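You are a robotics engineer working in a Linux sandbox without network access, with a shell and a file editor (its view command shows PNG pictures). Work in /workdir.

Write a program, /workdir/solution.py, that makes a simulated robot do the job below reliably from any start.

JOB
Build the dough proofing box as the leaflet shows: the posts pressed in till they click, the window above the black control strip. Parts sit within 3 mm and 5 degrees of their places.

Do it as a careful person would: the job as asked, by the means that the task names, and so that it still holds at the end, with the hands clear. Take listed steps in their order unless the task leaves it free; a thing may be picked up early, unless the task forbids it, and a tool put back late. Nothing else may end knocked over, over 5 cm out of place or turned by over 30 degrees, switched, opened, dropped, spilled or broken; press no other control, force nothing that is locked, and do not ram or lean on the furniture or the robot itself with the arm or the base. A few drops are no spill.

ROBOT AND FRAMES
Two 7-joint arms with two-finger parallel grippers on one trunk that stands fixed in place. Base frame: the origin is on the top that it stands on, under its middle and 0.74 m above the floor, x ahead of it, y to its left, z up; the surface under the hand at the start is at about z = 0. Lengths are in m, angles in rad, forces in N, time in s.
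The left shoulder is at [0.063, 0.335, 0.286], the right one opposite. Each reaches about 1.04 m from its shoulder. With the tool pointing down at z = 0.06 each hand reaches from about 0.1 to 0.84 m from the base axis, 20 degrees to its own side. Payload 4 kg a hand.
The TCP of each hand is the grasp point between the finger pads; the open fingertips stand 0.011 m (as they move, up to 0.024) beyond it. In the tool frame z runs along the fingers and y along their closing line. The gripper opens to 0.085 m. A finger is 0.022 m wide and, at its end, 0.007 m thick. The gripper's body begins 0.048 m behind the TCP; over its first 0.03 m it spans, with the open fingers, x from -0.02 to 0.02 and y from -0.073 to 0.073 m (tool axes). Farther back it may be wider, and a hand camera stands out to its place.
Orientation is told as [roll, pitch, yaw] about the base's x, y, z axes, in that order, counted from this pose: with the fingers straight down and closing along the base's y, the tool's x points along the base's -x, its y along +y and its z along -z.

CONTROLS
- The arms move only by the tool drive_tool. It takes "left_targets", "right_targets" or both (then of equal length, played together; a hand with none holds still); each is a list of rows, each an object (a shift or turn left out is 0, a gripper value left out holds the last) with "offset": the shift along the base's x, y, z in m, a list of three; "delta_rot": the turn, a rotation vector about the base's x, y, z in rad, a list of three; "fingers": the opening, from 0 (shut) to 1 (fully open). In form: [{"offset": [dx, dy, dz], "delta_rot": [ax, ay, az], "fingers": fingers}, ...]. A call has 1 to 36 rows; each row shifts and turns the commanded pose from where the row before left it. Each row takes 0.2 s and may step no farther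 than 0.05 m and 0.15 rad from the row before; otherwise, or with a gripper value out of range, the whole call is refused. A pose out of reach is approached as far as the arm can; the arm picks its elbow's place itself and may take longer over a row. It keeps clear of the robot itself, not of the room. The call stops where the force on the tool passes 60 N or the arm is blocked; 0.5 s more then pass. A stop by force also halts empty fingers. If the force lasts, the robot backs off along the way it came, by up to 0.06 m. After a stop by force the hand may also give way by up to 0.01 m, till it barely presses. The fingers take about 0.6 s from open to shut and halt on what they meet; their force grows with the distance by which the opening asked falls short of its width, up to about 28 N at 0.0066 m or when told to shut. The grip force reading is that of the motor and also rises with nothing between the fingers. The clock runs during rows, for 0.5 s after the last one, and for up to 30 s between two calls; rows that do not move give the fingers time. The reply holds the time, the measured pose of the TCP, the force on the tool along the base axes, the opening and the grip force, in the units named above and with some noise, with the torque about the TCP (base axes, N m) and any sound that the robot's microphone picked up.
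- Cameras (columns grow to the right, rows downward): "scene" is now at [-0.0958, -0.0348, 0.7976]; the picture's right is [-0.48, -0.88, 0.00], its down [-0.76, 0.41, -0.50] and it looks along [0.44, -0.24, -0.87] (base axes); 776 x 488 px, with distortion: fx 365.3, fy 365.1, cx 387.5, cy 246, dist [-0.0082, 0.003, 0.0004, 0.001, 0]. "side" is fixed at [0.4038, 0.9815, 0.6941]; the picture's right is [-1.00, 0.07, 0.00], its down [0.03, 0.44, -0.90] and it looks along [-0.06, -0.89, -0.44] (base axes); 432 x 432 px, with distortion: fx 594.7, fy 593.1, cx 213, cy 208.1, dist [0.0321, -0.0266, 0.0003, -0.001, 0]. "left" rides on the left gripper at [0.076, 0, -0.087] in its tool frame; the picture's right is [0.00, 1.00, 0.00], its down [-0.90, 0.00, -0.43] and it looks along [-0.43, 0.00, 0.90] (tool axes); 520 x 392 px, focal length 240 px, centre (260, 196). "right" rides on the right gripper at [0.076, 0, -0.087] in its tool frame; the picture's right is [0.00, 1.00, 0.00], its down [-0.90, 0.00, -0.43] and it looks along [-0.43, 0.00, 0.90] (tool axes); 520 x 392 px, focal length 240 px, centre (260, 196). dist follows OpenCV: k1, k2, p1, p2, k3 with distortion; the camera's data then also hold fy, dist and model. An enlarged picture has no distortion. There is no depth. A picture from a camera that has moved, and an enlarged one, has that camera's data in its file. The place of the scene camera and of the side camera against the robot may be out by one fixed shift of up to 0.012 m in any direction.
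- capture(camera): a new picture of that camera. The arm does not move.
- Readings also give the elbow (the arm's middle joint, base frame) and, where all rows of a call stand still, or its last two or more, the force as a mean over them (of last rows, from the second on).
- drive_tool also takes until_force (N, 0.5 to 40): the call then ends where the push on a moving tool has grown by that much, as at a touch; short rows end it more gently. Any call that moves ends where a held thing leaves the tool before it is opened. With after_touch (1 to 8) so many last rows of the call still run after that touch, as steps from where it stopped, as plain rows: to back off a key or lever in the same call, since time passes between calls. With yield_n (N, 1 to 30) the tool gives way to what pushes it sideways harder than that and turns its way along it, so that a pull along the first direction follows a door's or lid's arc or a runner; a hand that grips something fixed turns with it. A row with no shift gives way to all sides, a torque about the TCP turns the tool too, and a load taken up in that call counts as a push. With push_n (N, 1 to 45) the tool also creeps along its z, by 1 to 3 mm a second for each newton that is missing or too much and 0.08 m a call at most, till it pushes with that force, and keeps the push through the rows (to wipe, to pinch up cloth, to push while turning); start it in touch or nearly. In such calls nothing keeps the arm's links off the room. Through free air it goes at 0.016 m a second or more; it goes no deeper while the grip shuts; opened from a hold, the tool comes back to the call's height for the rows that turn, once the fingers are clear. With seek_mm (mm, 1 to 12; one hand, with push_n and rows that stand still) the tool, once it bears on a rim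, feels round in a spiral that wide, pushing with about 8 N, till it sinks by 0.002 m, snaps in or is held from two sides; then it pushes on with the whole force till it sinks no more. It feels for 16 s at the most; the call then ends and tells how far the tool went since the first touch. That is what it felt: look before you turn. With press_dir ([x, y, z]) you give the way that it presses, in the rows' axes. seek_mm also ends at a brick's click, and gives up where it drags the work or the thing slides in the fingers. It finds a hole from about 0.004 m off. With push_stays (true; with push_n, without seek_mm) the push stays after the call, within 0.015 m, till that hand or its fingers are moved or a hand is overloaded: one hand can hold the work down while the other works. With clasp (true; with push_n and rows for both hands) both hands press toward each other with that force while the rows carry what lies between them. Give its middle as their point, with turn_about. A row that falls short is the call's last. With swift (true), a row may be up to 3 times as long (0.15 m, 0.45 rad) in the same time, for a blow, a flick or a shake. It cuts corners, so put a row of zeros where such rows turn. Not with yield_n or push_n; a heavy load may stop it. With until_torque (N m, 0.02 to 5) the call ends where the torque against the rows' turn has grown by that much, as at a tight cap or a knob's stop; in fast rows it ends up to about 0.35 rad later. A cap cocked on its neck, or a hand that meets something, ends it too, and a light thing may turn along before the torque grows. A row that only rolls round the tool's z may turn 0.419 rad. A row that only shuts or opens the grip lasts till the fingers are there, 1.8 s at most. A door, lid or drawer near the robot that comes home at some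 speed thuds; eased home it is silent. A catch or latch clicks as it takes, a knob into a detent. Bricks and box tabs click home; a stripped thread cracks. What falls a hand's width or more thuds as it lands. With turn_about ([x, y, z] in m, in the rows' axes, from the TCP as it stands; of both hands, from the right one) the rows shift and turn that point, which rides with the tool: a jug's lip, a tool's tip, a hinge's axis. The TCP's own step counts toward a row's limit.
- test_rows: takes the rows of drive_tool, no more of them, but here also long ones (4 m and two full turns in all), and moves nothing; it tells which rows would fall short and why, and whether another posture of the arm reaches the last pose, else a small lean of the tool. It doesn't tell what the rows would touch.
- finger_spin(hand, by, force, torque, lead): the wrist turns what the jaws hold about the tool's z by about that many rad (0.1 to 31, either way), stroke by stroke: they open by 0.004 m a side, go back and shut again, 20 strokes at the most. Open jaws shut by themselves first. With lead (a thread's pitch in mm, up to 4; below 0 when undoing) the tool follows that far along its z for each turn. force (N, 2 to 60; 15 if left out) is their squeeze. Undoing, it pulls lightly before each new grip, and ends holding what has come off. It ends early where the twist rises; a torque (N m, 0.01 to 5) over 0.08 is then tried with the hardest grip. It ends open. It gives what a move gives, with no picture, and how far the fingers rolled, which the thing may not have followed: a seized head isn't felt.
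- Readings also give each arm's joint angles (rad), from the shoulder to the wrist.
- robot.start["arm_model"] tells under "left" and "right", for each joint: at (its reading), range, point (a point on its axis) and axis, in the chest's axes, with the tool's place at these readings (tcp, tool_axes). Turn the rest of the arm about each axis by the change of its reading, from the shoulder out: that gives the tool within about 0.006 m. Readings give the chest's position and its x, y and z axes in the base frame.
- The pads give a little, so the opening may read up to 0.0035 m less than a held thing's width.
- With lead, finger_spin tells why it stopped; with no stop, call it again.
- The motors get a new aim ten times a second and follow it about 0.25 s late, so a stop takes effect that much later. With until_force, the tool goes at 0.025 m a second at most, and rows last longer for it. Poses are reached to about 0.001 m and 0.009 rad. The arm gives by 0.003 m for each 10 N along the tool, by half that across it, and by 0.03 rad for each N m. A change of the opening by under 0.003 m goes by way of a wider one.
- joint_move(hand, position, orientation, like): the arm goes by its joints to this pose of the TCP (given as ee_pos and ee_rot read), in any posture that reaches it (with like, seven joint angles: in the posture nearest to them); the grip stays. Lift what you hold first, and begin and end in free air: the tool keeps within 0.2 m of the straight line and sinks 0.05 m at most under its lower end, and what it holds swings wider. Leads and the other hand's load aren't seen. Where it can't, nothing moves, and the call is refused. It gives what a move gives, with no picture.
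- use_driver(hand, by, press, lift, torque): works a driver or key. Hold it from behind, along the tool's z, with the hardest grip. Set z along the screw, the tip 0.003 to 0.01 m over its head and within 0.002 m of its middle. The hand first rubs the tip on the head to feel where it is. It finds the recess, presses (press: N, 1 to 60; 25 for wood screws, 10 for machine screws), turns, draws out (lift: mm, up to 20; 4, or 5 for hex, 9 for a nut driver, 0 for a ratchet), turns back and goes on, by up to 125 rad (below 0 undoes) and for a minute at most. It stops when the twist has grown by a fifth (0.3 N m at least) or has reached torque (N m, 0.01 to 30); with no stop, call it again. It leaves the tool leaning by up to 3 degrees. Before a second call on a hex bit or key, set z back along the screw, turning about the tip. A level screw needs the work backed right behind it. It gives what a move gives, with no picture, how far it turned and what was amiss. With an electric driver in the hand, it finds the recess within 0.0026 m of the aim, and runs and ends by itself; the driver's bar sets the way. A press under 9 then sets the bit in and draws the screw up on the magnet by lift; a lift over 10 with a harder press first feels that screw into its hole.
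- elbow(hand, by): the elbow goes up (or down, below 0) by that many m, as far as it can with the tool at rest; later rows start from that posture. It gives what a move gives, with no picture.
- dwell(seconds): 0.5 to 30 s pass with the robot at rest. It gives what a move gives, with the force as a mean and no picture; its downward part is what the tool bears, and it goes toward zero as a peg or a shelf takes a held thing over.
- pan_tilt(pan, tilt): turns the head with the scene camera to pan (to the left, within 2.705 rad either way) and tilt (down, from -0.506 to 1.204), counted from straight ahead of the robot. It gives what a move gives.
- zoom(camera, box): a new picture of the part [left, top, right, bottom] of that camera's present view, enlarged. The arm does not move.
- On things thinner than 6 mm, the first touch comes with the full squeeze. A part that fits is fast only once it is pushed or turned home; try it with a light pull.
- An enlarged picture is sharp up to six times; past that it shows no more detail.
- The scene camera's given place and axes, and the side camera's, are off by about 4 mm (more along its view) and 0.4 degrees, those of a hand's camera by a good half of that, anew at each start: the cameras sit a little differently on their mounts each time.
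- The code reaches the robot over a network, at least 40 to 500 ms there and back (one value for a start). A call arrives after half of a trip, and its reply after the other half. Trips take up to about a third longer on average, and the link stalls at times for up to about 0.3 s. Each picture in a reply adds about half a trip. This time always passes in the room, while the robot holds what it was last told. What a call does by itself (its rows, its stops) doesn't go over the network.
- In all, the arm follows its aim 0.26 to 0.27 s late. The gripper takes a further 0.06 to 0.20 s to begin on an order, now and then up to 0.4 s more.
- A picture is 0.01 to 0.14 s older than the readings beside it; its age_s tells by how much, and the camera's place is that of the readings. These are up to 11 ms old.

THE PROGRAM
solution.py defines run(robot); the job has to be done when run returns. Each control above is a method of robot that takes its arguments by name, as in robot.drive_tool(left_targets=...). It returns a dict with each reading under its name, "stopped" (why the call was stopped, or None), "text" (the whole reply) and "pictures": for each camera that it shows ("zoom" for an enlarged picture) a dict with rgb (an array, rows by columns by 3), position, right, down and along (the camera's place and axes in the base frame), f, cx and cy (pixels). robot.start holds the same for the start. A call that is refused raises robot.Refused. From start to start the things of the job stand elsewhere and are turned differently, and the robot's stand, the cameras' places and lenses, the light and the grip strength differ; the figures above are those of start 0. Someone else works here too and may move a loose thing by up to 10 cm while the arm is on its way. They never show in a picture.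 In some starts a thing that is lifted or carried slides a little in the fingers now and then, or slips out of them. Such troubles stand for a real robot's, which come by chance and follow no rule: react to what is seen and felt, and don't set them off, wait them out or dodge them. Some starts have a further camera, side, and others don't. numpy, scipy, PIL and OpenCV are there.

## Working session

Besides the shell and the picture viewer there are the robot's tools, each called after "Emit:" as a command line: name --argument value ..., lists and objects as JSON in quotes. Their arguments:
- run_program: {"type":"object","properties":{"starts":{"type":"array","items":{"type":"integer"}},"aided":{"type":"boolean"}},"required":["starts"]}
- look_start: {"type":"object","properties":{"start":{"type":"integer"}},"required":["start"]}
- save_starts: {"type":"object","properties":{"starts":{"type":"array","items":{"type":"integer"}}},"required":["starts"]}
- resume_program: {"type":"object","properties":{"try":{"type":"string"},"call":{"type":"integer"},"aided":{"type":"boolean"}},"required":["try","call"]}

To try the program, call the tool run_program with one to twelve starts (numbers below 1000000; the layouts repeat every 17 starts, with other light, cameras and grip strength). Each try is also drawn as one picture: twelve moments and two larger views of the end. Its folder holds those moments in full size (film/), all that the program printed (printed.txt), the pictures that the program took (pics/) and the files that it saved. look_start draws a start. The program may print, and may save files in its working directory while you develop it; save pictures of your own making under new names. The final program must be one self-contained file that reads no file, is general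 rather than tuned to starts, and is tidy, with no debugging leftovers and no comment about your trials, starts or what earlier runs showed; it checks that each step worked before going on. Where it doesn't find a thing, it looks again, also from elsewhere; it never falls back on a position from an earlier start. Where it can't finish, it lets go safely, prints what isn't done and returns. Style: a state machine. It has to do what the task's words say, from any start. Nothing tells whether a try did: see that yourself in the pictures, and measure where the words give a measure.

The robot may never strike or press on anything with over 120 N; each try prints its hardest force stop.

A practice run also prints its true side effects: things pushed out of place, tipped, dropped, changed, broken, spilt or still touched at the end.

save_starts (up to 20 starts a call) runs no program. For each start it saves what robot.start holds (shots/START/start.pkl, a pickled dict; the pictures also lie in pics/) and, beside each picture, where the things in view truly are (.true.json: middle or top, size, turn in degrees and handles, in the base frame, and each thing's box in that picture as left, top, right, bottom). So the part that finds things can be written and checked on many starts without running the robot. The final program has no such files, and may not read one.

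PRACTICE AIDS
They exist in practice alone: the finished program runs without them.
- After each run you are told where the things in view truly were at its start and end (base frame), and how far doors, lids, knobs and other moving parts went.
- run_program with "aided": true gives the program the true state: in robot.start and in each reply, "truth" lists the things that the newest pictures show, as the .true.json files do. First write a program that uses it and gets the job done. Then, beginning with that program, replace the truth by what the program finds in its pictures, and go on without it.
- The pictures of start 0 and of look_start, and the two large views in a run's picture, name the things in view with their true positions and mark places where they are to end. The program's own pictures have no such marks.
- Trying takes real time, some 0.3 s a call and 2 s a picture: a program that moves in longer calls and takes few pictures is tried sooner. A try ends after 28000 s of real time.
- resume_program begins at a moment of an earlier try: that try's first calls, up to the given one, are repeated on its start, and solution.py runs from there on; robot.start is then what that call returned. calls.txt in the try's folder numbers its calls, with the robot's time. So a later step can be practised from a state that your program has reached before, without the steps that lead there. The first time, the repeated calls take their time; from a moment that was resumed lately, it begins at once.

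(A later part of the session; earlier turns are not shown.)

Emit:
run_program --starts '[138,146,106,151,152,153,154,155,156,157,158,159]' --aided true

```text
start 138: the program ran to its end; ended at 1131 s after 493 calls; force stops 0; side effects: none; picture: runs/049_start138/film.png
truly, at the start (base frame, m): proofer base middle [0.276, 0.222, 0.02], turned -179.0 degrees; water pan middle [0.3, -0.319, 0.008], turned -3.0 degrees; slatted rack middle [0.459, -0.149, 0.015], turned -171.0 degrees; proofer lid middle [0.216, -0.081, 0.019], turned -137.0 degrees; clear window panel middle [0.275, 0.416, 0.065], turned -81.0 degrees; short side panel middle [0.316, 0.422, 0.065], turned -81.0 degrees; short side panel middle [0.358, 0.428, 0.065], turned -81.0 degrees; long back panel middle [0.399, 0.434, 0.065], turned -81.0 degrees; corner post middle [0.495, 0.488, 0.076], turned -89.0 degrees; corner post middle [0.497, 0.433, 0.076], turned -89.0 degrees; corner post middle [0.498, 0.378, 0.076], turned -89.0 degrees; corner post middle [0.499, 0.323, 0.076], turned -89.0 degrees; leaflet middle [0.649, 0.149, 0.133], turned -91.0 degrees; panel stand middle [0.337, 0.425, 0.015], turned -81.0 degrees; post stand middle [0.497, 0.406, 0.013], turned -89.0 degrees; crank knob middle [0.469, 0.65, 0.021], turned 90.0 degrees
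truly, at the end (base frame, m): proofer base middle [0.276, 0.223, 0.02], turned -179.0 degrees; water pan middle [0.276, 0.222, 0.042], turned 1.0 degrees; slatted rack middle [0.277, 0.223, 0.049], turned -179.0 degrees; proofer lid middle [0.277, 0.223, 0.16], turned -178.0 degrees; clear window panel middle [0.275, 0.292, 0.091], turned -179.0 degrees; short side panel middle [0.181, 0.221, 0.091], turned 91.0 degrees; short side panel middle [0.371, 0.225, 0.091], turned 91.0 degrees; long back panel middle [0.278, 0.152, 0.091], turned -179.0 degrees; corner post middle [0.18, 0.291, 0.082], turned 1.0 degrees; corner post middle [0.182, 0.151, 0.082], turned 91.0 degrees; corner post middle [0.372, 0.154, 0.082], turned -179.0 degrees; corner post middle [0.37, 0.294, 0.082], turned 1.0 degrees; feed worm middle [0.279, 0.66, 0.016], turned -90.0 degrees; spindle cap middle [0.369, 0.67, 0.009], turned 90.0 degrees; thumb nut middle [0.369, 0.74, 0.009], turned 90.0 degrees; spindle middle [0.479, 0.745, 0.085], turned -90.0 degrees
Trouble: the left arm has no clear way
Trouble: the pan has left the fingers
Trouble: the post 2 has left the fingers
The proofing box is built.

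start 146: the program ran to its end; ended at 931 s after 499 calls; force stops 0; side effects: none; picture: runs/049_start146/film.png
truly, at the start (base frame, m): proofer base middle [0.341, -0.348, 0.02], turned 16.0 degrees; water pan middle [0.336, -0.829, 0.008], turned 162.0 degrees; slatted rack middle [0.567, -0.703, 0.015], turned -1.0 degrees; proofer lid middle [0.162, -0.643, 0.019], turned 158.0 degrees; clear window panel middle [0.179, -0.062, 0.065], turned -103.0 degrees; short side panel middle [0.219, -0.071, 0.065], turned -103.0 degrees; short side panel middle [0.26, -0.081, 0.065], turned -103.0 degrees; long back panel middle [0.301, -0.09, 0.065], turned -103.0 degrees; corner post middle [0.412, 0.029, 0.076], turned -74.0 degrees; corner post middle [0.427, -0.024, 0.076], turned -74.0 degrees; corner post middle [0.442, -0.077, 0.076], turned -74.0 degrees; corner post middle [0.457, -0.13, 0.076], turned -74.0 degrees; post stand middle [0.434, -0.051, 0.013], turned -74.0 degrees; panel stand middle [0.24, -0.076, 0.015], turned -103.0 degrees; crank knob middle [0.469, 0.15, 0.021], turned 90.0 degrees; spindle cap middle [0.369, 0.17, 0.009], turned 90.0 degrees
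truly, at the end (base frame, m): proofer base middle [0.34, -0.348, 0.02], turned 15.0 degrees; water pan middle [0.341, -0.348, 0.042], turned -164.0 degrees; slatted rack middle [0.341, -0.348, 0.049], turned 15.0 degrees; proofer lid middle [0.342, -0.349, 0.16], turned -165.0 degrees; clear window panel middle [0.36, -0.416, 0.091], turned -165.0 degrees; short side panel middle [0.249, -0.374, 0.091], turned 105.0 degrees; short side panel middle [0.432, -0.323, 0.091], turned 105.0 degrees; long back panel middle [0.322, -0.28, 0.091], turned -165.0 degrees; corner post middle [0.23, -0.306, 0.082], turned -75.0 degrees; corner post middle [0.267, -0.441, 0.082], turned -164.0 degrees; corner post middle [0.451, -0.39, 0.082], turned -165.0 degrees; corner post middle [0.414, -0.255, 0.082], turned -165.0 degrees; mill foot middle [0.349, 0.58, 0.075], turned -90.0 degrees
Trouble: the post 1 has left the fingers
Trouble: the back panel has left the fingers
The proofing box is built.

start 106: the program ran to its end; ended at 1035 s after 493 calls; force stops 0; side effects: none; picture: runs/049_start106/film.png
truly, at the start (base frame, m): proofer base middle [0.279, -0.353, 0.02], turned -113.0 degrees; water pan middle [0.314, -0.913, 0.008], turned -104.0 degrees; slatted rack middle [0.374, -0.648, 0.015], turned -157.0 degrees; proofer lid middle [0.09, -0.632, 0.019], turned -18.0 degrees; clear window panel middle [0.11, -0.113, 0.065], turned -82.0 degrees; short side panel middle [0.152, -0.107, 0.065], turned -82.0 degrees; short side panel middle [0.193, -0.101, 0.065], turned -82.0 degrees; long back panel middle [0.235, -0.096, 0.065], turned -82.0 degrees; corner post middle [0.341, 0.036, 0.076], turned -81.0 degrees; corner post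 middle [0.35, -0.018, 0.076], turned -81.0 degrees; corner post middle [0.358, -0.073, 0.076], turned -81.0 degrees; corner post middle [0.366, -0.127, 0.076], turned -81.0 degrees; post stand middle [0.354, -0.045, 0.013], turned -81.0 degrees; crank knob middle [0.419, 0.1, 0.021], turned 90.0 degrees; leaflet middle [0.567, -0.32, 0.133], turned -81.0 degrees; spindle middle [0.429, 0.195, 0.085], turned -90.0 degrees
truly, at the end (base frame, m): proofer base middle [0.278, -0.353, 0.02], turned -113.0 degrees; water pan middle [0.278, -0.354, 0.042], turned -113.0 degrees; slatted rack middle [0.278, -0.352, 0.049], turned -113.0 degrees; proofer lid middle [0.279, -0.353, 0.16], turned 67.0 degrees; clear window panel middle [0.214, -0.326, 0.091], turned -113.0 degrees; short side panel middle [0.24, -0.44, 0.091], turned 157.0 degrees; short side panel middle [0.315, -0.265, 0.091], turned 157.0 degrees; long back panel middle [0.342, -0.381, 0.091], turned -113.0 degrees; corner post middle [0.176, -0.412, 0.082], turned 66.0 degrees; corner post middle [0.251, -0.238, 0.082], turned -112.0 degrees; corner post middle [0.38, -0.293, 0.082], turned 157.0 degrees; corner post middle [0.305, -0.468, 0.082], turned 156.0 degrees; mill foot middle [0.299, 0.53, 0.075], turned -90.0 degrees
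Trouble: the rack has left the fingers
Trouble: the post 4 has left the fingers
The proofing box is built.

start 151: the program ran to its end; ended at 1084 s after 494 calls; force stops 0; side effects: none; picture: runs/049_start151/film.png
truly, at the start (base frame, m): proofer base middle [0.347, -0.11, 0.02], turned -72.0 degrees; water pan middle [0.322, -0.561, 0.008], turned 47.0 degrees; slatted rack middle [0.584, -0.502, 0.015], turned 5.0 degrees; proofer lid middle [0.26, -0.392, 0.019], turned -4.0 degrees; clear window panel middle [0.269, 0.129, 0.065], turned -59.0 degrees; short side panel middle [0.304, 0.151, 0.065], turned -59.0 degrees; short side panel middle [0.34, 0.173, 0.065], turned -59.0 degrees; long back panel middle [0.376, 0.194, 0.065], turned -59.0 degrees; corner post middle [0.496, 0.251, 0.076], turned -97.0 degrees; corner post middle [0.49, 0.196, 0.076], turned -97.0 degrees; corner post middle [0.483, 0.142, 0.076], turned -97.0 degrees; corner post middle [0.477, 0.087, 0.076], turned -97.0 degrees; post stand middle [0.486, 0.169, 0.013], turned -97.0 degrees; panel stand middle [0.322, 0.162, 0.015], turned -59.0 degrees; leaflet middle [0.638, -0.18, 0.133], turned -87.0 degrees; crank knob middle [0.469, 0.35, 0.021], turned 90.0 degrees
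truly, at the end (base frame, m): proofer base middle [0.347, -0.111, 0.02], turned -72.0 degrees; water pan middle [0.347, -0.112, 0.042], turned 108.0 degrees; slatted rack middle [0.347, -0.11, 0.049], turned 108.0 degrees; proofer lid middle [0.348, -0.109, 0.16], turned 108.0 degrees; clear window panel middle [0.281, -0.132, 0.091], turned -72.0 degrees; short side panel middle [0.378, -0.201, 0.091], turned 18.0 degrees; short side panel middle [0.318, -0.02, 0.091], turned 18.0 degrees; long back panel middle [0.414, -0.089, 0.091], turned -72.0 degrees; corner post middle [0.251, -0.042, 0.082], turned -72.0 degrees; corner post middle [0.31, -0.223, 0.082], turned -72.0 degrees; corner post middle [0.384, 0.001, 0.082], turned -72.0 degrees; corner post middle [0.443, -0.179, 0.082], turned -162.0 degrees; grind spacer middle [0.269, 0.605, 0.005], turned -90.0 degrees; cone burr middle [0.269, 0.53, 0.012], turned -90.0 degrees; bearing bush middle [0.359, 0.585, 0.016], turned -90.0 degrees; mill foot middle [0.349, 0.78, 0.075], turned -90.0 degrees
Trouble: the rack has left the fingers
Trouble: the post 2 has left the fingers
The proofing box is built.

start 152: the program ran to its end; ended at 732 s after 380 calls; force stops 0; side effects: none; picture: runs/049_start152/film.png
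truly, at the start (base frame, m): proofer base middle [0.292, -0.201, 0.02], turned 106.0 degrees; water pan middle [0.462, -0.436, 0.008], turned -138.0 degrees; slatted rack middle [0.502, -0.622, 0.015], turned -124.0 degrees; proofer lid middle [0.231, -0.515, 0.019], turned 150.0 degrees; clear window panel middle [0.169, 0.063, 0.065], turned -88.0 degrees; short side panel middle [0.211, 0.064, 0.065], turned -88.0 degrees; short side panel middle [0.253, 0.066, 0.065], turned -88.0 degrees; long back panel middle [0.295, 0.067, 0.065], turned -88.0 degrees; corner post middle [0.42, 0.162, 0.076], turned -83.0 degrees; corner post middle [0.426, 0.108, 0.076], turned -83.0 degrees; corner post middle [0.432, 0.053, 0.076], turned -83.0 degrees; corner post middle [0.439, -0.002, 0.076], turned -83.0 degrees; post stand middle [0.429, 0.08, 0.013], turned -83.0 degrees; panel stand middle [0.232, 0.065, 0.015], turned -88.0 degrees; leaflet middle [0.635, -0.143, 0.133], turned -95.0 degrees; crank knob middle [0.469, 0.25, 0.021], turned 90.0 degrees
truly, at the end (base frame, m): proofer base middle [0.293, -0.201, 0.02], turned 106.0 degrees; water pan middle [0.293, -0.201, 0.042], turned -74.0 degrees; slatted rack middle [0.292, -0.201, 0.049], turned -74.0 degrees; proofer lid middle [0.293, -0.199, 0.16], turned -74.0 degrees; clear window panel middle [0.36, -0.182, 0.091], turned -74.0 degrees; short side panel middle [0.319, -0.292, 0.091], turned -164.0 degrees; short side panel middle [0.266, -0.109, 0.091], turned 16.0 degrees; long back panel middle [0.225, -0.219, 0.091], turned -74.0 degrees; corner post middle [0.251, -0.311, 0.082], turned -74.0 degrees; corner post middle [0.199, -0.128, 0.082], turned -164.0 degrees; corner post middle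 [0.334, -0.09, 0.082], turned -164.0 degrees; corner post middle [0.386, -0.273, 0.082], turned -164.0 degrees; mill foot middle [0.349, 0.68, 0.075], turned -90.0 degrees; grind spacer middle [0.269, 0.505, 0.005], turned -90.0 degrees; cone burr middle [0.269, 0.43, 0.012], turned -90.0 degrees; bearing bush middle [0.359, 0.485, 0.016], turned -90.0 degrees
Trouble: the pan has left the fingers
The proofing box is built.

start 153: the program ran to its end; ended at 1073 s after 541 calls; force stops 0; side effects: none; picture: runs/049_start153/film.png
truly, at the start (base frame, m): proofer base middle [0.264, -0.252, 0.02], turned 158.0 degrees; water pan middle [0.336, -0.731, 0.008], turned -141.0 degrees; slatted rack middle [0.499, -0.672, 0.015], turned 120.0 degrees; proofer lid middle [0.206, -0.543, 0.019], turned 170.0 degrees; clear window panel middle [0.209, 0.02, 0.065], turned -108.0 degrees; short side panel middle [0.249, 0.006, 0.065], turned -108.0 degrees; short side panel middle [0.289, -0.007, 0.065], turned -108.0 degrees; long back panel middle [0.329, -0.02, 0.065], turned -108.0 degrees; corner post middle [0.461, 0.189, 0.076], turned -103.0 degrees; corner post middle [0.448, 0.135, 0.076], turned -103.0 degrees; corner post middle [0.436, 0.081, 0.076], turned -103.0 degrees; corner post middle [0.423, 0.028, 0.076], turned -103.0 degrees; panel stand middle [0.269, 0.0, 0.015], turned -108.0 degrees; post stand middle [0.442, 0.108, 0.013], turned -103.0 degrees; leaflet middle [0.607, -0.253, 0.133], turned -95.0 degrees; crank knob middle [0.469, 0.25, 0.021], turned 90.0 degrees
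truly, at the end (base frame, m): proofer base middle [0.263, -0.252, 0.02], turned 158.0 degrees; water pan middle [0.263, -0.253, 0.042], turned 158.0 degrees; slatted rack middle [0.264, -0.253, 0.049], turned 158.0 degrees; proofer lid middle [0.265, -0.251, 0.16], turned 158.0 degrees; clear window panel middle [0.289, -0.187, 0.091], turned 158.0 degrees; short side panel middle [0.352, -0.288, 0.091], turned -112.0 degrees; short side panel middle [0.175, -0.216, 0.091], turned 68.0 degrees; long back panel middle [0.238, -0.317, 0.091], turned -22.0 degrees; corner post middle [0.149, -0.281, 0.082], turned -112.0 degrees; corner post middle [0.201, -0.152, 0.082], turned -112.0 degrees; corner post middle [0.378, -0.222, 0.082], turned 158.0 degrees; corner post middle [0.326, -0.352, 0.082], turned 158.0 degrees; mill foot middle [0.349, 0.68, 0.075], turned -90.0 degrees; grind spacer middle [0.269, 0.505, 0.005], turned -90.0 degrees; cone burr middle [0.269, 0.43, 0.012], turned -90.0 degrees; bearing bush middle [0.359, 0.485, 0.016], turned -90.0 degrees
Trouble: the rack has left the fingers
Trouble: the post 4 has left the fingers
The proofing box is built.

start 154: the program ran to its end; ended at 996 s after 525 calls; force stops 0; side effects: none; picture: runs/049_start154/film.png
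truly, at the start (base frame, m): proofer base middle [0.314, -0.047, 0.02], turned 127.0 degrees; water pan middle [0.313, -0.541, 0.008], turned -102.0 degrees; slatted rack middle [0.553, -0.348, 0.015], turned -136.0 degrees; proofer lid middle [0.27, -0.321, 0.019], turned 7.0 degrees; clear window panel middle [0.205, 0.246, 0.065], turned -90.0 degrees; short side panel middle [0.247, 0.246, 0.065], turned -90.0 degrees; short side panel middle [0.289, 0.246, 0.065], turned -90.0 degrees; long back panel middle [0.331, 0.245, 0.065], turned -90.0 degrees; corner post middle [0.428, 0.32, 0.076], turned -75.0 degrees; corner post middle [0.442, 0.267, 0.076], turned -75.0 degrees; corner post middle [0.456, 0.213, 0.076], turned -75.0 degrees; corner post middle [0.471, 0.16, 0.076], turned -75.0 degrees; post stand middle [0.449, 0.24, 0.013], turned -75.0 degrees; leaflet middle [0.644, -0.007, 0.133], turned -92.0 degrees; crank knob middle [0.469, 0.45, 0.021], turned 90.0 degrees; panel stand middle [0.268, 0.246, 0.015], turned -90.0 degrees
truly, at the end (base frame, m): proofer base middle [0.314, -0.047, 0.02], turned 127.0 degrees; water pan middle [0.314, -0.047, 0.042], turned -53.0 degrees; slatted rack middle [0.313, -0.047, 0.049], turned -53.0 degrees; proofer lid middle [0.314, -0.047, 0.16], turned -53.0 degrees; clear window panel middle [0.37, -0.006, 0.091], turned 127.0 degrees; short side panel middle [0.257, 0.03, 0.091], turned -143.0 degrees; short side panel middle [0.37, -0.124, 0.091], turned -143.0 degrees; long back panel middle [0.257, -0.088, 0.091], turned -53.0 degrees; corner post middle [0.201, -0.013, 0.082], turned -53.0 degrees; corner post middle [0.314, -0.165, 0.082], turned -53.0 degrees; corner post middle [0.313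, 0.071, 0.082], turned -53.0 degrees; corner post middle [0.427, -0.081, 0.082], turned -143.0 degrees; cone burr middle [0.269, 0.63, 0.012], turned -90.0 degrees; grind spacer middle [0.269, 0.705, 0.005], turned -90.0 degrees; ring burr middle [0.279, 0.54, 0.01], turned -90.0 degrees; bearing bush middle [0.359, 0.685, 0.016], turned -90.0 degrees
Trouble: the post 3 has left the fingers
Trouble: the window has left the fingers
The proofing box is built.

start 155: the program ran to its end; ended at 901 s after 477 calls; force stops 0; side effects: none; picture: runs/049_start155/film.png
truly, at the start (base frame, m): proofer base middle [0.276, 0.222, 0.02], turned -179.0 degrees; water pan middle [0.3, -0.319, 0.008], turned -3.0 degrees; slatted rack middle [0.459, -0.149, 0.015], turned -171.0 degrees; proofer lid middle [0.216, -0.081, 0.019], turned -137.0 degrees; clear window panel middle [0.275, 0.416, 0.065], turned -81.0 degrees; short side panel middle [0.316, 0.422, 0.065], turned -81.0 degrees; short side panel middle [0.358, 0.428, 0.065], turned -81.0 degrees; long back panel middle [0.399, 0.434, 0.065], turned -81.0 degrees; corner post middle [0.495, 0.488, 0.076], turned -89.0 degrees; corner post middle [0.497, 0.433, 0.076], turned -89.0 degrees; corner post middle [0.498, 0.378, 0.076], turned -89.0 degrees; corner post middle [0.499, 0.323, 0.076], turned -89.0 degrees; panel stand middle [0.337, 0.425, 0.015], turned -81.0 degrees; post stand middle [0.497, 0.406, 0.013], turned -89.0 degrees; crank knob middle [0.469, 0.65, 0.021], turned 90.0 degrees; spindle cap middle [0.369, 0.67, 0.009], turned 90.0 degrees
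truly, at the end (base frame, m): proofer base middle [0.275, 0.222, 0.02], turned -179.0 degrees; water pan middle [0.275, 0.222, 0.042], turned 1.0 degrees; slatted rack middle [0.275, 0.222, 0.049], turned -179.0 degrees; proofer lid middle [0.274, 0.223, 0.16], turned -179.0 degrees; clear window panel middle [0.274, 0.291, 0.091], turned -179.0 degrees; short side panel middle [0.181, 0.219, 0.091], turned 91.0 degrees; short side panel middle [0.37, 0.223, 0.091], turned 91.0 degrees; long back panel middle [0.276, 0.151, 0.091], turned -179.0 degrees; corner post middle [0.179, 0.29, 0.082], turned 1.0 degrees; corner post middle [0.182, 0.15, 0.082], turned 91.0 degrees; corner post middle [0.372, 0.154, 0.082], turned -89.0 degrees; corner post middle [0.369, 0.294, 0.082], turned 1.0 degrees; feed worm middle [0.279, 0.66, 0.016], turned -90.0 degrees; ring burr middle [0.279, 0.74, 0.01], turned -90.0 degrees; spindle cap middle [0.369, 0.67, 0.009], turned 90.0 degrees; thumb nut middle [0.369, 0.74, 0.009], turned 90.0 degrees
Trouble: the pan has left the fingers
Trouble: the post 2 has left the fingers
The proofing box is built.

start 156: the program ran to its end; ended at 1073 s after 560 calls; force stops 0; side effects: none; picture: runs/049_start156/film.png
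truly, at the start (base frame, m): proofer base middle [0.313, 0.024, 0.02], turned 8.0 degrees; water pan middle [0.317, -0.481, 0.008], turned 78.0 degrees; slatted rack middle [0.568, -0.347, 0.015], turned 171.0 degrees; proofer lid middle [0.29, -0.262, 0.019], turned 33.0 degrees; clear window panel middle [0.277, 0.265, 0.065], turned -73.0 degrees; short side panel middle [0.317, 0.277, 0.065], turned -73.0 degrees; short side panel middle [0.358, 0.289, 0.065], turned -73.0 degrees; long back panel middle [0.398, 0.301, 0.065], turned -73.0 degrees; corner post middle [0.491, 0.387, 0.076], turned -92.0 degrees; corner post middle [0.489, 0.332, 0.076], turned -92.0 degrees; corner post middle [0.488, 0.277, 0.076], turned -92.0 degrees; corner post middle [0.486, 0.222, 0.076], turned -92.0 degrees; leaflet middle [0.628, -0.034, 0.133], turned -92.0 degrees; spindle middle [0.479, 0.545, 0.085], turned -90.0 degrees; post stand middle [0.488, 0.305, 0.013], turned -92.0 degrees; crank knob middle [0.469, 0.45, 0.021], turned 90.0 degrees
truly, at the end (base frame, m): proofer base middle [0.313, 0.024, 0.02], turned 8.0 degrees; water pan middle [0.313, 0.024, 0.042], turned -172.0 degrees; slatted rack middle [0.312, 0.025, 0.049], turned -172.0 degrees; proofer lid middle [0.314, 0.026, 0.16], turned 8.0 degrees; clear window panel middle [0.322, -0.044, 0.091], turned -172.0 degrees; short side panel middle [0.407, 0.038, 0.091], turned 98.0 degrees; short side panel middle [0.218, 0.011, 0.091], turned -82.0 degrees; long back panel middle [0.302, 0.093, 0.091], turned -172.0 degrees; corner post middle [0.397, 0.107, 0.082], turned -172.0 degrees; corner post middle [0.417, -0.031, 0.082], turned -82.0 degrees; corner post middle [0.209, 0.08, 0.082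], turned -82.0 degrees; corner post middle [0.229, -0.059, 0.082], turned -82.0 degrees; cone burr middle [0.269, 0.63, 0.012], turned -90.0 degrees; grind spacer middle [0.269, 0.705, 0.005], turned -90.0 degrees; ring burr middle [0.279, 0.54, 0.01], turned -90.0 degrees; bearing bush middle [0.359, 0.685, 0.016], turned -90.0 degrees
Trouble: TOUR [ 0.0188 -0.1672  0.03  ] the right arm didn't arrive (None)
Trouble: the post 3 has left the fingers
Trouble: the back panel may have turned in the fingers
Trouble: the side panel 2 has left the fingers
The proofing box is built.

start 157: the program ran to its end; ended at 544 s after 264 calls; force stops 0; side effects: none; picture: runs/049_start157/film.png
truly, at the start (base frame, m): proofer base middle [0.278, -0.353, 0.02], turned -113.0 degrees; water pan middle [0.314, -0.913, 0.008], turned -104.0 degrees; slatted rack middle [0.373, -0.648, 0.015], turned -157.0 degrees; proofer lid middle [0.09, -0.632, 0.019], turned -18.0 degrees; clear window panel middle [0.11, -0.113, 0.065], turned -82.0 degrees; short side panel middle [0.152, -0.107, 0.065], turned -82.0 degrees; short side panel middle [0.193, -0.102, 0.065], turned -82.0 degrees; long back panel middle [0.235, -0.096, 0.065], turned -82.0 degrees; corner post middle [0.341, 0.036, 0.076], turned -81.0 degrees; corner post middle [0.349, -0.018, 0.076], turned -81.0 degrees; corner post middle [0.358, -0.073, 0.076], turned -81.0 degrees; corner post middle [0.366, -0.127, 0.076], turned -81.0 degrees; post stand middle [0.354, -0.046, 0.013], turned -81.0 degrees; crank knob middle [0.419, 0.1, 0.021], turned 90.0 degrees; spindle cap middle [0.319, 0.12, 0.009], turned 90.0 degrees; spindle middle [0.429, 0.195, 0.085], turned -90.0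 degrees
truly, at the end (base frame, m): proofer base middle [0.278, -0.353, 0.02], turned -113.0 degrees; water pan middle [0.278, -0.353, 0.042], turned -113.0 degrees; slatted rack middle [0.355, -0.474, 0.025], turned -133.0 degrees; proofer lid middle [0.09, -0.632, 0.019], turned -18.0 degrees; clear window panel middle [0.11, -0.113, 0.065], turned -82.0 degrees; short side panel middle [0.152, -0.107, 0.065], turned -82.0 degrees; short side panel middle [0.193, -0.102, 0.065], turned -82.0 degrees; long back panel middle [0.235, -0.096, 0.065], turned -82.0 degrees; corner post middle [0.341, 0.036, 0.076], turned -81.0 degrees; corner post middle [0.349, -0.018, 0.076], turned -81.0 degrees; corner post middle [0.358, -0.073, 0.076], turned -81.0 degrees; corner post middle [0.366, -0.127, 0.076], turned -81.0 degrees; mill foot middle [0.299, 0.53, 0.075], turned -90.0 degrees
Trouble: the rack has left the fingers
Trouble: can't find the rack
Not done: rack, post 1, post 2, post 3, post 4, back panel, side panel 1, side panel 2, window, lid

start 158: the program ran to its end; ended at 975 s after 493 calls; force stops 0; side effects: none; picture: runs/049_start158/film.png
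truly, at the start (base frame, m): proofer base middle [0.358, -0.016, 0.02], turned -118.0 degrees; water pan middle [0.37, -0.513, 0.008], turned -78.0 degrees; slatted rack middle [0.617, -0.327, 0.015], turned -155.0 degrees; proofer lid middle [0.335, -0.316, 0.019], turned 16.0 degrees; clear window panel middle [0.287, 0.286, 0.065], turned -90.0 degrees; short side panel middle [0.329, 0.285, 0.065], turned -90.0 degrees; short side panel middle [0.371, 0.285, 0.065], turned -90.0 degrees; long back panel middle [0.413, 0.285, 0.065], turned -90.0 degrees; corner post middle [0.491, 0.389, 0.076], turned -94.0 degrees; corner post middle [0.487, 0.335, 0.076], turned -94.0 degrees; corner post middle [0.483, 0.28, 0.076], turned -94.0 degrees; corner post middle [0.479, 0.225, 0.076], turned -94.0 degrees; post stand middle [0.485, 0.307, 0.013], turned -94.0 degrees; crank knob middle [0.469, 0.45, 0.021], turned 90.0 degrees; panel stand middle [0.35, 0.285, 0.015], turned -90.0 degrees; spindle middle [0.479, 0.545, 0.085], turned -90.0 degrees
truly, at the end (base frame, m): proofer base middle [0.358, -0.015, 0.02], turned -118.0 degrees; water pan middle [0.357, -0.016, 0.042], turned -117.0 degrees; slatted rack middle [0.358, -0.015, 0.049], turned 62.0 degrees; proofer lid middle [0.358, -0.015, 0.16], turned 62.0 degrees; clear window panel middle [0.296, 0.018, 0.091], turned -118.0 degrees; short side panel middle [0.314, -0.099, 0.091], turned -28.0 degrees; short side panel middle [0.402, 0.069, 0.091], turned -28.0 degrees; long back panel middle [0.419, -0.048, 0.091], turned -118.0 degrees; corner post middle [0.252, -0.067, 0.082], turned 152.0 degrees; corner post middle [0.376, -0.132, 0.082], turned 152.0 degrees; corner post middle [0.34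, 0.101, 0.082], turned 62.0 degrees; corner post middle [0.464, 0.036, 0.082], turned -28.0 degrees; cone burr middle [0.269, 0.63, 0.012], turned -90.0 degrees; ring burr middle [0.279, 0.54, 0.01], turned -90.0 degrees; bearing bush middle [0.359, 0.685, 0.016], turned -90.0 degrees; thumb nut middle [0.369, 0.61, 0.009], turned 90.0 degrees
Trouble: the pan has left the fingers
Trouble: the post 2 has left the fingers
The proofing box is built.

start 159: the program ran to its end; ended at 1185 s after 552 calls; force stops 0; side effects: none; picture: runs/049_start159/film.png
truly, at the start (base frame, m): proofer base middle [0.233, 0.0, 0.02], turned 180.0 degrees; water pan middle [0.271, -0.477, 0.008], turned -63.0 degrees; slatted rack middle [0.441, -0.385, 0.015], turned 85.0 degrees; proofer lid middle [0.253, -0.29, 0.019], turned -92.0 degrees; clear window panel middle [0.199, 0.279, 0.065], turned -51.0 degrees; short side panel middle [0.232, 0.305, 0.065], turned -51.0 degrees; short side panel middle [0.265, 0.331, 0.065], turned -51.0 degrees; long back panel middle [0.298, 0.358, 0.065], turned -51.0 degrees; corner post middle [0.431, 0.37, 0.076], turned -92.0 degrees; corner post middle [0.429, 0.315, 0.076], turned -92.0 degrees; corner post middle [0.427, 0.261, 0.076], turned -92.0 degrees; corner post middle [0.424, 0.206, 0.076], turned -92.0 degrees; leaflet middle [0.593, -0.045, 0.133], turned -90.0 degrees; post stand middle [0.428, 0.288, 0.013], turned -92.0 degrees; crank knob middle [0.419, 0.5, 0.021], turned 90.0 degrees; spindle middle [0.429, 0.595, 0.085], turned -90.0 degrees
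truly, at the end (base frame, m): proofer base middle [0.233, 0.0, 0.02], turned 180.0 degrees; water pan middle [0.232, 0.0, 0.042], turned -180.0 degrees; slatted rack middle [0.233, 0.001, 0.049], turned 180.0 degrees; proofer lid middle [0.232, 0.0, 0.16], turned 180.0 degrees; clear window panel middle [0.233, 0.07, 0.091], turned 0.0 degrees; short side panel middle [0.138, 0.001, 0.091], turned -90.0 degrees; short side panel middle [0.328, 0.0, 0.091], turned -90.0 degrees; long back panel middle [0.232, -0.07, 0.091], turned 0.0 degrees; corner post middle [0.137, -0.069, 0.082], turned 179.0 degrees; corner post middle [0.327, -0.071, 0.082], turned 90.0 degrees; corner post middle [0.138, 0.071, 0.082], turned -90.0 degrees; corner post middle [0.328, 0.069, 0.082], turned -91.0 degrees; cone burr middle [0.219, 0.68, 0.012], turned -90.0 degrees; ring burr middle [0.229, 0.59, 0.01], turned -90.0 degrees; grind spacer middle [0.219, 0.755, 0.005], turned -90.0 degrees; feed worm middle [0.229, 0.51, 0.016], turned -90.0 degrees
Trouble: the pan has left the fingers
Trouble: the post 2 has left the fingers
The proofing box is built.
```

```bash
cd /workdir; grep -H PROBE runs/049*/log.txt | cut -c6-; bash tmp/sm2.sh 049; awk '/INJECT rack/{f=1} f' runs/049_start157/log.txt | cut -c1-260 | head -70
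```

```text
049_start106/log.txt:PROBE 2.0(F-0.6) -0.8(F1.1) 0.9(F-0.1) -1.5(F2.1)
049_start138/log.txt:PROBE 2.0(F-1.7) -1.2(F0.1) 1.6(F-1.8) -0.6(F1.3)
049_start146/log.txt:PROBE 1.3(F0.1) -1.7(F0.8) 1.2(F-0.1) -1.0(F1.3)
049_start151/log.txt:PROBE 0.6(F0.1) -0.4(F-0.1) 0.2(F-1.0) -2.9(F0.4)
049_start152/log.txt:PROBE -0.1(F-0.7) -2.3(F1.3) 0.9(F-1.1) 0.1(F0.8)
049_start153/log.txt:PROBE 1.4(F-1.5) -1.1(F0.9) 1.4(F-1.0) -0.3(F-0.3)
049_start154/log.txt:PROBE 1.0(F-0.6) -2.1(F0.5) 1.5(F-0.7) -1.5(F1.8)
049_start155/log.txt:PROBE 0.9(F-1.3) -0.6(F0.4) -1.3(F0.4) -0.9(F0.5)
049_start156/log.txt:PROBE 1.6(F-1.2) -1.5(F0.8) 1.0(F-0.4) -2.4(F1.9)
049_start158/log.txt:PROBE 2.6(F-1.1) -0.5(F1.0) 1.4(F-0.9) -1.3(F0.7)
049_start159/log.txt:PROBE 0.6(F-1.9) -2.6(F1.0) 0.1(F-0.3) -2.3(F2.0)
== 049_start106
inj inj inj 
 LOST rack#119 locate120 [T 0.38 -0.60 0.014 e1] Fetc-r3 PLACED inj r1 inj 
 LOST post 4#274 locate275 [T 0.21 -0.53 0.009 e1] Fetc-r12 inspect314 PLACED
== 049_start138
inj inj {left arm has no clear} recover75 inj 
 LOST pan#93 locate94 [T 0.30 -0.32 0.008 e1] Fetc-r3 inspect137 PLACED inj r1 inj 
 LOST post 2#228 locate229 [T 0.38 0.16 0.102 e1] Fetc-l0 inspect266 PLACED
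== 049_start146
inj inj inj 
 LOST post 1#144 locate145 [T 0.45 -0.17 0.068 e1] Fetc-r0 inspect182 PLACED inj inj 
 LOST back panel#288 locate289 [T 0.36 -0.10 0.030 e1] Scoo-r25 inspect327 PLACED
== 049_start151
inj inj inj 
 LOST rack#126 locate127 [T 0.58 -0.50 0.014 e1] Fetc-r1 PLACED inj 
 LOST post 2#222 locate223 [T 0.23 -0.27 0.016 e1] Fetc-r12 inspect263 PLACED inj
== 049_start152

 LOST pan#63 locate64 [T 0.29 -0.20 0.041 e2] Fetc-r2 PLACED
== 049_start153
inj inj inj 
 LOST rack#125 locate126 [T 0.44 -0.55 0.014 e1] Fetc-r2 PLACED inj inj 
 LOST post 4#267 locate268 [T 0.55 0.20 0.008 e2] Drag-l25 locate305 [T 0.48 -0.07 0.009 e2] Fetc-l13 inspect343 r2 PLACED
== 049_start154
inj inj inj r1 inj 
 LOST post 3#202 locate203 [T 0.44 0.27 0.075 e1] Fetc-l0 PLACED inj 
 LOST window#388 locate389 [T 0.43 0.04 0.001 e1] Rais-r20 tip_up431 catch439 Meet-l4 hand_ov444 inspect457 PLACED
== 049_start155
inj inj inj 
 LOST pan#89 locate90 [T 0.40 -0.12 0.036 e2] Fetc-r1 inspect128 PLACED inj inj 
 LOST post 2#210 locate211 [T 0.49 0.34 0.093 e1] Fetc-l0 inspect248 PLACED
== 049_start156
{[ 0.0188 -0.1672 0.03 ]} inj inj r1 inj 
 LOST post 3#201 locate202 [T 0.46 -0.12 0.008 e2] Fetc-r14 inspect243 PLACED r2 {back panel may have turned} recover324 inspect324 inj 
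 LOST side panel 2#396 locate397 [T 0.40 0.20 0.019 e1] Scoo-l21 Meet-r4 hand_ov436 inspect447 PLACED r
== 049_start157
inj inj inj 
 LOST rack#118 locate119 {find the rack} give_up262 
 Not done: rack, post 1, post 2, post 3, post 4, back panel, side panel 1, side panel 2, window, lid
== 049_start158
inj inj inj 
 LOST pan#92 locate93 [T 0.37 -0.51 0.008 e1] Fetc-r1 PLACED inj 
 LOST post 2#215 locate216 [T 0.35 0.20 0.015 e2] Fetc-l25 Meet-r4 hand_ov250 inspect262 PLACED inj
== 049_start159
inj inj locate87 [T 0.36 -0.54 0.009 e1] inj 
 LOST pan#134 locate135 [T 0.37 -0.49 0.015 e1] Fetc-r2 inspect175 PLACED inj inj 
 LOST post 2#259 locate260 [T 0.33 0.11 0.009 e1] Fetc-r9 inspect299 PLACED r
INJECT rack 9 of 16
      #118 r (0.3035 -0.3745 0.1372 y61.5 p17.5) F [0.4, -0.9, -0.7] T [-0.02, 0.02, 0.02] op 0.0  [('left_mean force', [0.13, 0.23, 0.0]), ('right_mean force', [0.36, -0.06, -0.04])]
Trouble: the rack has left the fingers
#118 t=245 real=302 LOST rack
#119 t=247 real=304 LOCATE rack
    #134 measure base 1.00/71 w1.00 [-0.  -0.3  0.1 -0.6]  TRUE-EST(0.9 -0.2 0.4 y0.4 tilt0)
    #134 find base 0.025 0.77 (0.2798 -0.3533 0.0000 y-112.0 p0.0) TRUE-EST(0.4 -1.8 0.5 y-1.0 tilt0)
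    #134 measure base 1.00/71 w1.00 [ -0.6  -1.6   0.1 -25.6]  TRUE-EST(0.9 -0.2 0.4 y0.4 tilt0)
    #134 find base 0.15 0.76 (0.2808 -0.3523 0.0000 y-113.2 p0.0) TRUE-EST(1.7 -2.4 0.5 y0.2 tilt0)
    #134 measure base 1.00/71 w1.00 [ 0.8 -2.1  0.1 -4.8]  TRUE-EST(0.9 -0.2 0.4 y0.4 tilt0)
    #134 measure base 1.00/64 w1.00 [-0.2 -0.3  0.5 -1.3]  TRUE-EST(1.1 -0.2 0.0 y0.5 tilt0)
    #134 find base 0.025 0.75 (0.2798 -0.3513 0.0000 y-113.4 p0.0) TRUE-EST(2.3 -1.0 0.5 y0.4 tilt0)
    #134 measure base 1.00/63 w1.00 [ 1.2 -0.8  0.5 -1.5]  TRUE-EST(1.1 -0.2 0.0 y0.5 tilt0)
    #134 find base 0.15 0.75 (0.2788 -0.3523 0.0000 y-113.2 p0.0) TRUE-EST(0.9 -0.5 0.5 y0.2 tilt0)
    #134 measure base 1.00/64 w1.00 [-0.2 -0.3  0.5 -5.5]  TRUE-EST(1.1 -0.2 0.0 y0.5 tilt0)
    #134 measure base 1.00/83 w1.00 [-0.  -0.   0.4 -1.2]  TRUE-EST(1.0 -0.5 0.1 y0.5 tilt0)
    #134 find base 0.025 0.78 (0.2798 -0.3533 0.0000 y-113.4 p0.0) TRUE-EST(0.4 -1.8 0.5 y0.4 tilt0)
    #134 measure base 1.00/83 w1.00 [-0.5 -1.3  0.4 -1.2]  TRUE-EST(1.0 -0.5 0.1 y0.5 tilt0)
    #134 spot
    #149 measure base 0.97/70 w0.95 [-0.2 -0.4  0.3  1.1]  TRUE-EST(1.1 -0.1 0.2 y0.3 tilt0)
    #149 find base 0.025 0.79 (0.2798 -0.3533 0.0000 y-113.4 p0.0) TRUE-EST(0.4 -1.8 0.5 y0.4 tilt0)
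    #149 measure base 0.97/70 w0.95 [-0.7 -1.7  0.3  1.1]  TRUE-EST(1.1 -0.1 0.2 y0.3 tilt0)
    #149 find base 0.15 0.79 (0.2788 -0.3523 0.0000 y-113.2 p0.0) TRUE-EST(0.9 -0.5 0.5 y0.2 tilt0)
    #149 measure base 0.97/70 w0.95 [-0.2 -0.4  0.2 -3.1]  TRUE-EST(1.1 -0.1 0.3 y0.3 tilt0)
    #149 measure base 0.95/21 w0.92 [-0.2 -0.1  0.1 -1.5]  TRUE-EST(1.2 -0.4 0.4 y0.5 tilt0)
    #149 find base 0.025 0.65 (0.2798 -0.3533 0.0000 y-113.4 p0.0) TRUE-EST(0.4 -1.8 0.5 y0.4 tilt0)
    #149 measure base 0.95/21 w0.92 [-0.7 -1.4  0.1 -1.5]  TRUE-EST(1.2 -0.4 0.4 y0.5 tilt0)
    #149 find base 0.15 0.65 (0.2788 -0.3523 0.0000 y-113.2 p0.0) TRUE-EST(0.9 -0.5 0.5 y0.2 tilt0)
    #149 measure base 0.95/21 w0.92 [-0.2 -0.1  0.1 -5.6]  TRUE-EST(1.2 -0.4 0.4 y0.5 tilt0)
    #149 measure base 0.95/58 w0.94 [-0.1 -0.3  0.1 -1. ]  TRUE-EST(1.0 -0.2 0.4 y0.5 tilt0)
    #149 find base 0.025 0.75 (0.2798 -0.3533 0.0000 y-113.4 p0.0) TRUE-EST(0.4 -1.8 0.5 y0.4 tilt0)
    #149 measure base 0.95/58 w0.94 [-0.6 -1.6  0.1 -1. ]  TRUE-EST(1.0 -0.2 0.4 y0.5 tilt0)
    #149 find base 0.15 0.76 (0.2788 -0.3523 0.0000 y-113.2 p0.0) TRUE-EST(0.9 -0.5 0.5 y0.2 tilt0)
    #149 measure base 0.95/58 w0.94 [-0.1 -0.3  0.1 -5.2]  TRUE-EST(1.0 -0.2 0.4 y0.5 tilt0)
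    #149 measure base 0.84/21 w0.75 [-0.3 -0.2  0.1 -1.3]  TRUE-EST(1.2 -0.3 0.4 y0.5 tilt0)
    #149 find base 0.025 0.71 (0.2798 -0.3513 0.0000 y-113.4 p0.0) TRUE-EST(2.3 -1.0 0.5 y0.4 tilt0)
    #149 measure base 0.84/21 w0.75 [ 1.  -0.7  0.1 -1.3]  TRUE-EST(1.2 -0.4 0.4 y0.5 tilt0)
    #149 find base 0.15 0.72 (0.2788 -0.3523 0.0000 y-113.2 p0.0) TRUE-EST(0.9 -0.5 0.5 y0.2 tilt0)
    #149 measure base 0.84/21 w0.75 [-0.3 -0.2  0.1 -5.5]  TRUE-EST(1.2 -0.3 0.4 y0.5 tilt0)
    #149 measure base 1.00/56 w1.00 [-0.4 -0.4  0.3 -1.4]  TRUE-EST(1.3 -0.2 0.2 y0.5 tilt0)
    #149 find base 0.025 0.53 (0.2798 -0.3513 0.0000 y-113.4 p0.0) TRUE-EST(2.3 -1.0 0.5 y0.4 tilt0)
    #149 measure base 1.00/56 w1.00 [ 0.9 -0.9  0.3 -1.4]  TRUE-EST(1.3 -0.2 0.2 y0.5 tilt0)
    #149 find base 0.15 0.54 (0.2788 -0.3503 0.0000 y-113.2 p0.0) TRUE-EST(2.8 0.3 0.5 y0.2 tilt0)
    #149 measure base 1.00/56 w1.00 [ 1.5  0.4  0.3 -5.6]  TRUE-EST(1.3 -0.2 0.2 y0.5 tilt0)
    #149 spot
    #164 measure base 0.92/82 w0.91 [-0.3 -0.1  0.1 -1.5]  TRUE-EST(1.2 -0.4 0.4 y0.5 tilt0)
    #164 find base 0.025 0.57 (0.2798 -0.3533 0.0000 y-113.4 p0.0) TRUE-EST(0.4 -1.8 0.5 y0.4 tilt0)
    #164 measure base 0.92/82 w0.91 [-0.8 -1.5  0.1 -1.5]  TRUE-EST(1.2 -0.4 0.4 y0.5 tilt0)
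    #164 spot
    #180 measure base 1.00/35 w1.00 [-1.  -0.9 -0.1 -6.6]  TRUE-EST(1.9 0.4 0.6 y0.8 tilt0)
    #180 find base 0.025 0.48 (0.2778 -0.3493 0.0000 y-116.3 p0.0) TRUE-EST(3.2 1.8 0.5 y3.3 tilt0)
    #180 measure base 1.00/35 w1.00 [ 1.2  1.2 -0.  42.6]  TRUE-EST(2.1 0.5 0.5 y0.8 tilt0)
    #180 find base 0.15 0.48 (0.2668 -0.3283 0.0000 y-21.5 p0.0) TRUE-EST(19.4 -18.9 0.5 y-1.5 tilt0)
    #180 measure base 1.00/30 w1.00 [ -4.9   8.6  -0.1 -36.2]  TRUE-EST(25.3 -26.6 0.6 y0.6 tilt0)
    #180 measure base 1.00/72 w1.00 [-0.6 -0.2  0.5 -1.1]  TRUE-EST(1.6 -0.3 0.0 y0.5 tilt0)
    #180 find base 0.025 0.65 (0.2798 -0.3553 0.0000 y-112.0 p0.0) TRUE-EST(-1.5 -2.6 0.5 y-1.0 tilt0)
    #180 measure base 1.00/72 w1.00 [ -3.   -2.2   0.5 -26. ]  TRUE-EST(1.6 -0.3 0.0 y0.5 tilt0)
    #180 find base 0.15 0.64 (0.2788 -0.3563 0.0000 y-111.7 p0.0) TRUE-EST(-2.8 -2.0 0.5 y-1.3 tilt0)
    #180 measure base 1.00/72 w1.00 [ -4.3  -1.7   0.5 -30.2]  TRUE-EST(1.5 -0.3 0.0 y0.5 tilt0)
    #180 measure base 1.00/43 w1.00 [-0.3 -0.6  0.2 -1.2]  TRUE-EST(1.3 0.0 0.3 y0.5 tilt0)
    #180 find base 0.025 0.57 (0.2818 -0.3553 0.0000 y-112.0 p0.0) TRUE-EST(-0.7 -4.4 0.5 y-1.0 tilt0)
    #180 measure base 1.00/43 w1.00 [ -2.   -4.5   0.2 -26.2]  TRUE-EST(1.3 0.0 0.3 y0.5 tilt0)
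    #180 find base 0.15 0.57 (0.2808 -0.3543 0.0000 y-113.2 p0.0) TRUE-EST(-0.1 -3.1 0.5 y0.2 tilt0)
    #180 measure base 1.00/43 w1.00 [-1.4 -3.2  0.2 -5.5]  TRUE-EST(1.3 0.0 0.3 y0.5 tilt0)
    #180 measure base 1.00/39 w1.00 [-0.4 -0.3  0.2 -0.3]  TRUE-EST(1.3 -0.3 0.3 y0.4 tilt0)
    #180 find base 0.025 0.55 (0.2778 -0.3533 0.0000 y-113.4 p0.0) TRUE-EST(-0.4 0.0 0.5 y0.4 tilt0)
    #180 measure base 1.00/39 w1.00 [-1.7  0.3  0.2 -0.3]  TRUE-EST(1.3 -0.3 0.3 y0.4 tilt0)
    #180 find base 0.15 0.56 (0.2788 -0.3543 0.0000 y-113.2 p0.0) TRUE-EST(-0.9 -1.3 0.5 y0.2 tilt0)
    #180 measure base 1.00/39 w1.00 [-2.2 -1.   0.2 -4.5]  TRUE-EST(1.3 -0.3 0.3 y0.4 tilt0)
    #180 measure base 0.98/65 w0.98 [-0.2 -0.2  0.2 -0.8]  TRUE-EST(1.2 -0.3 0.3 y0.5 tilt0)
```

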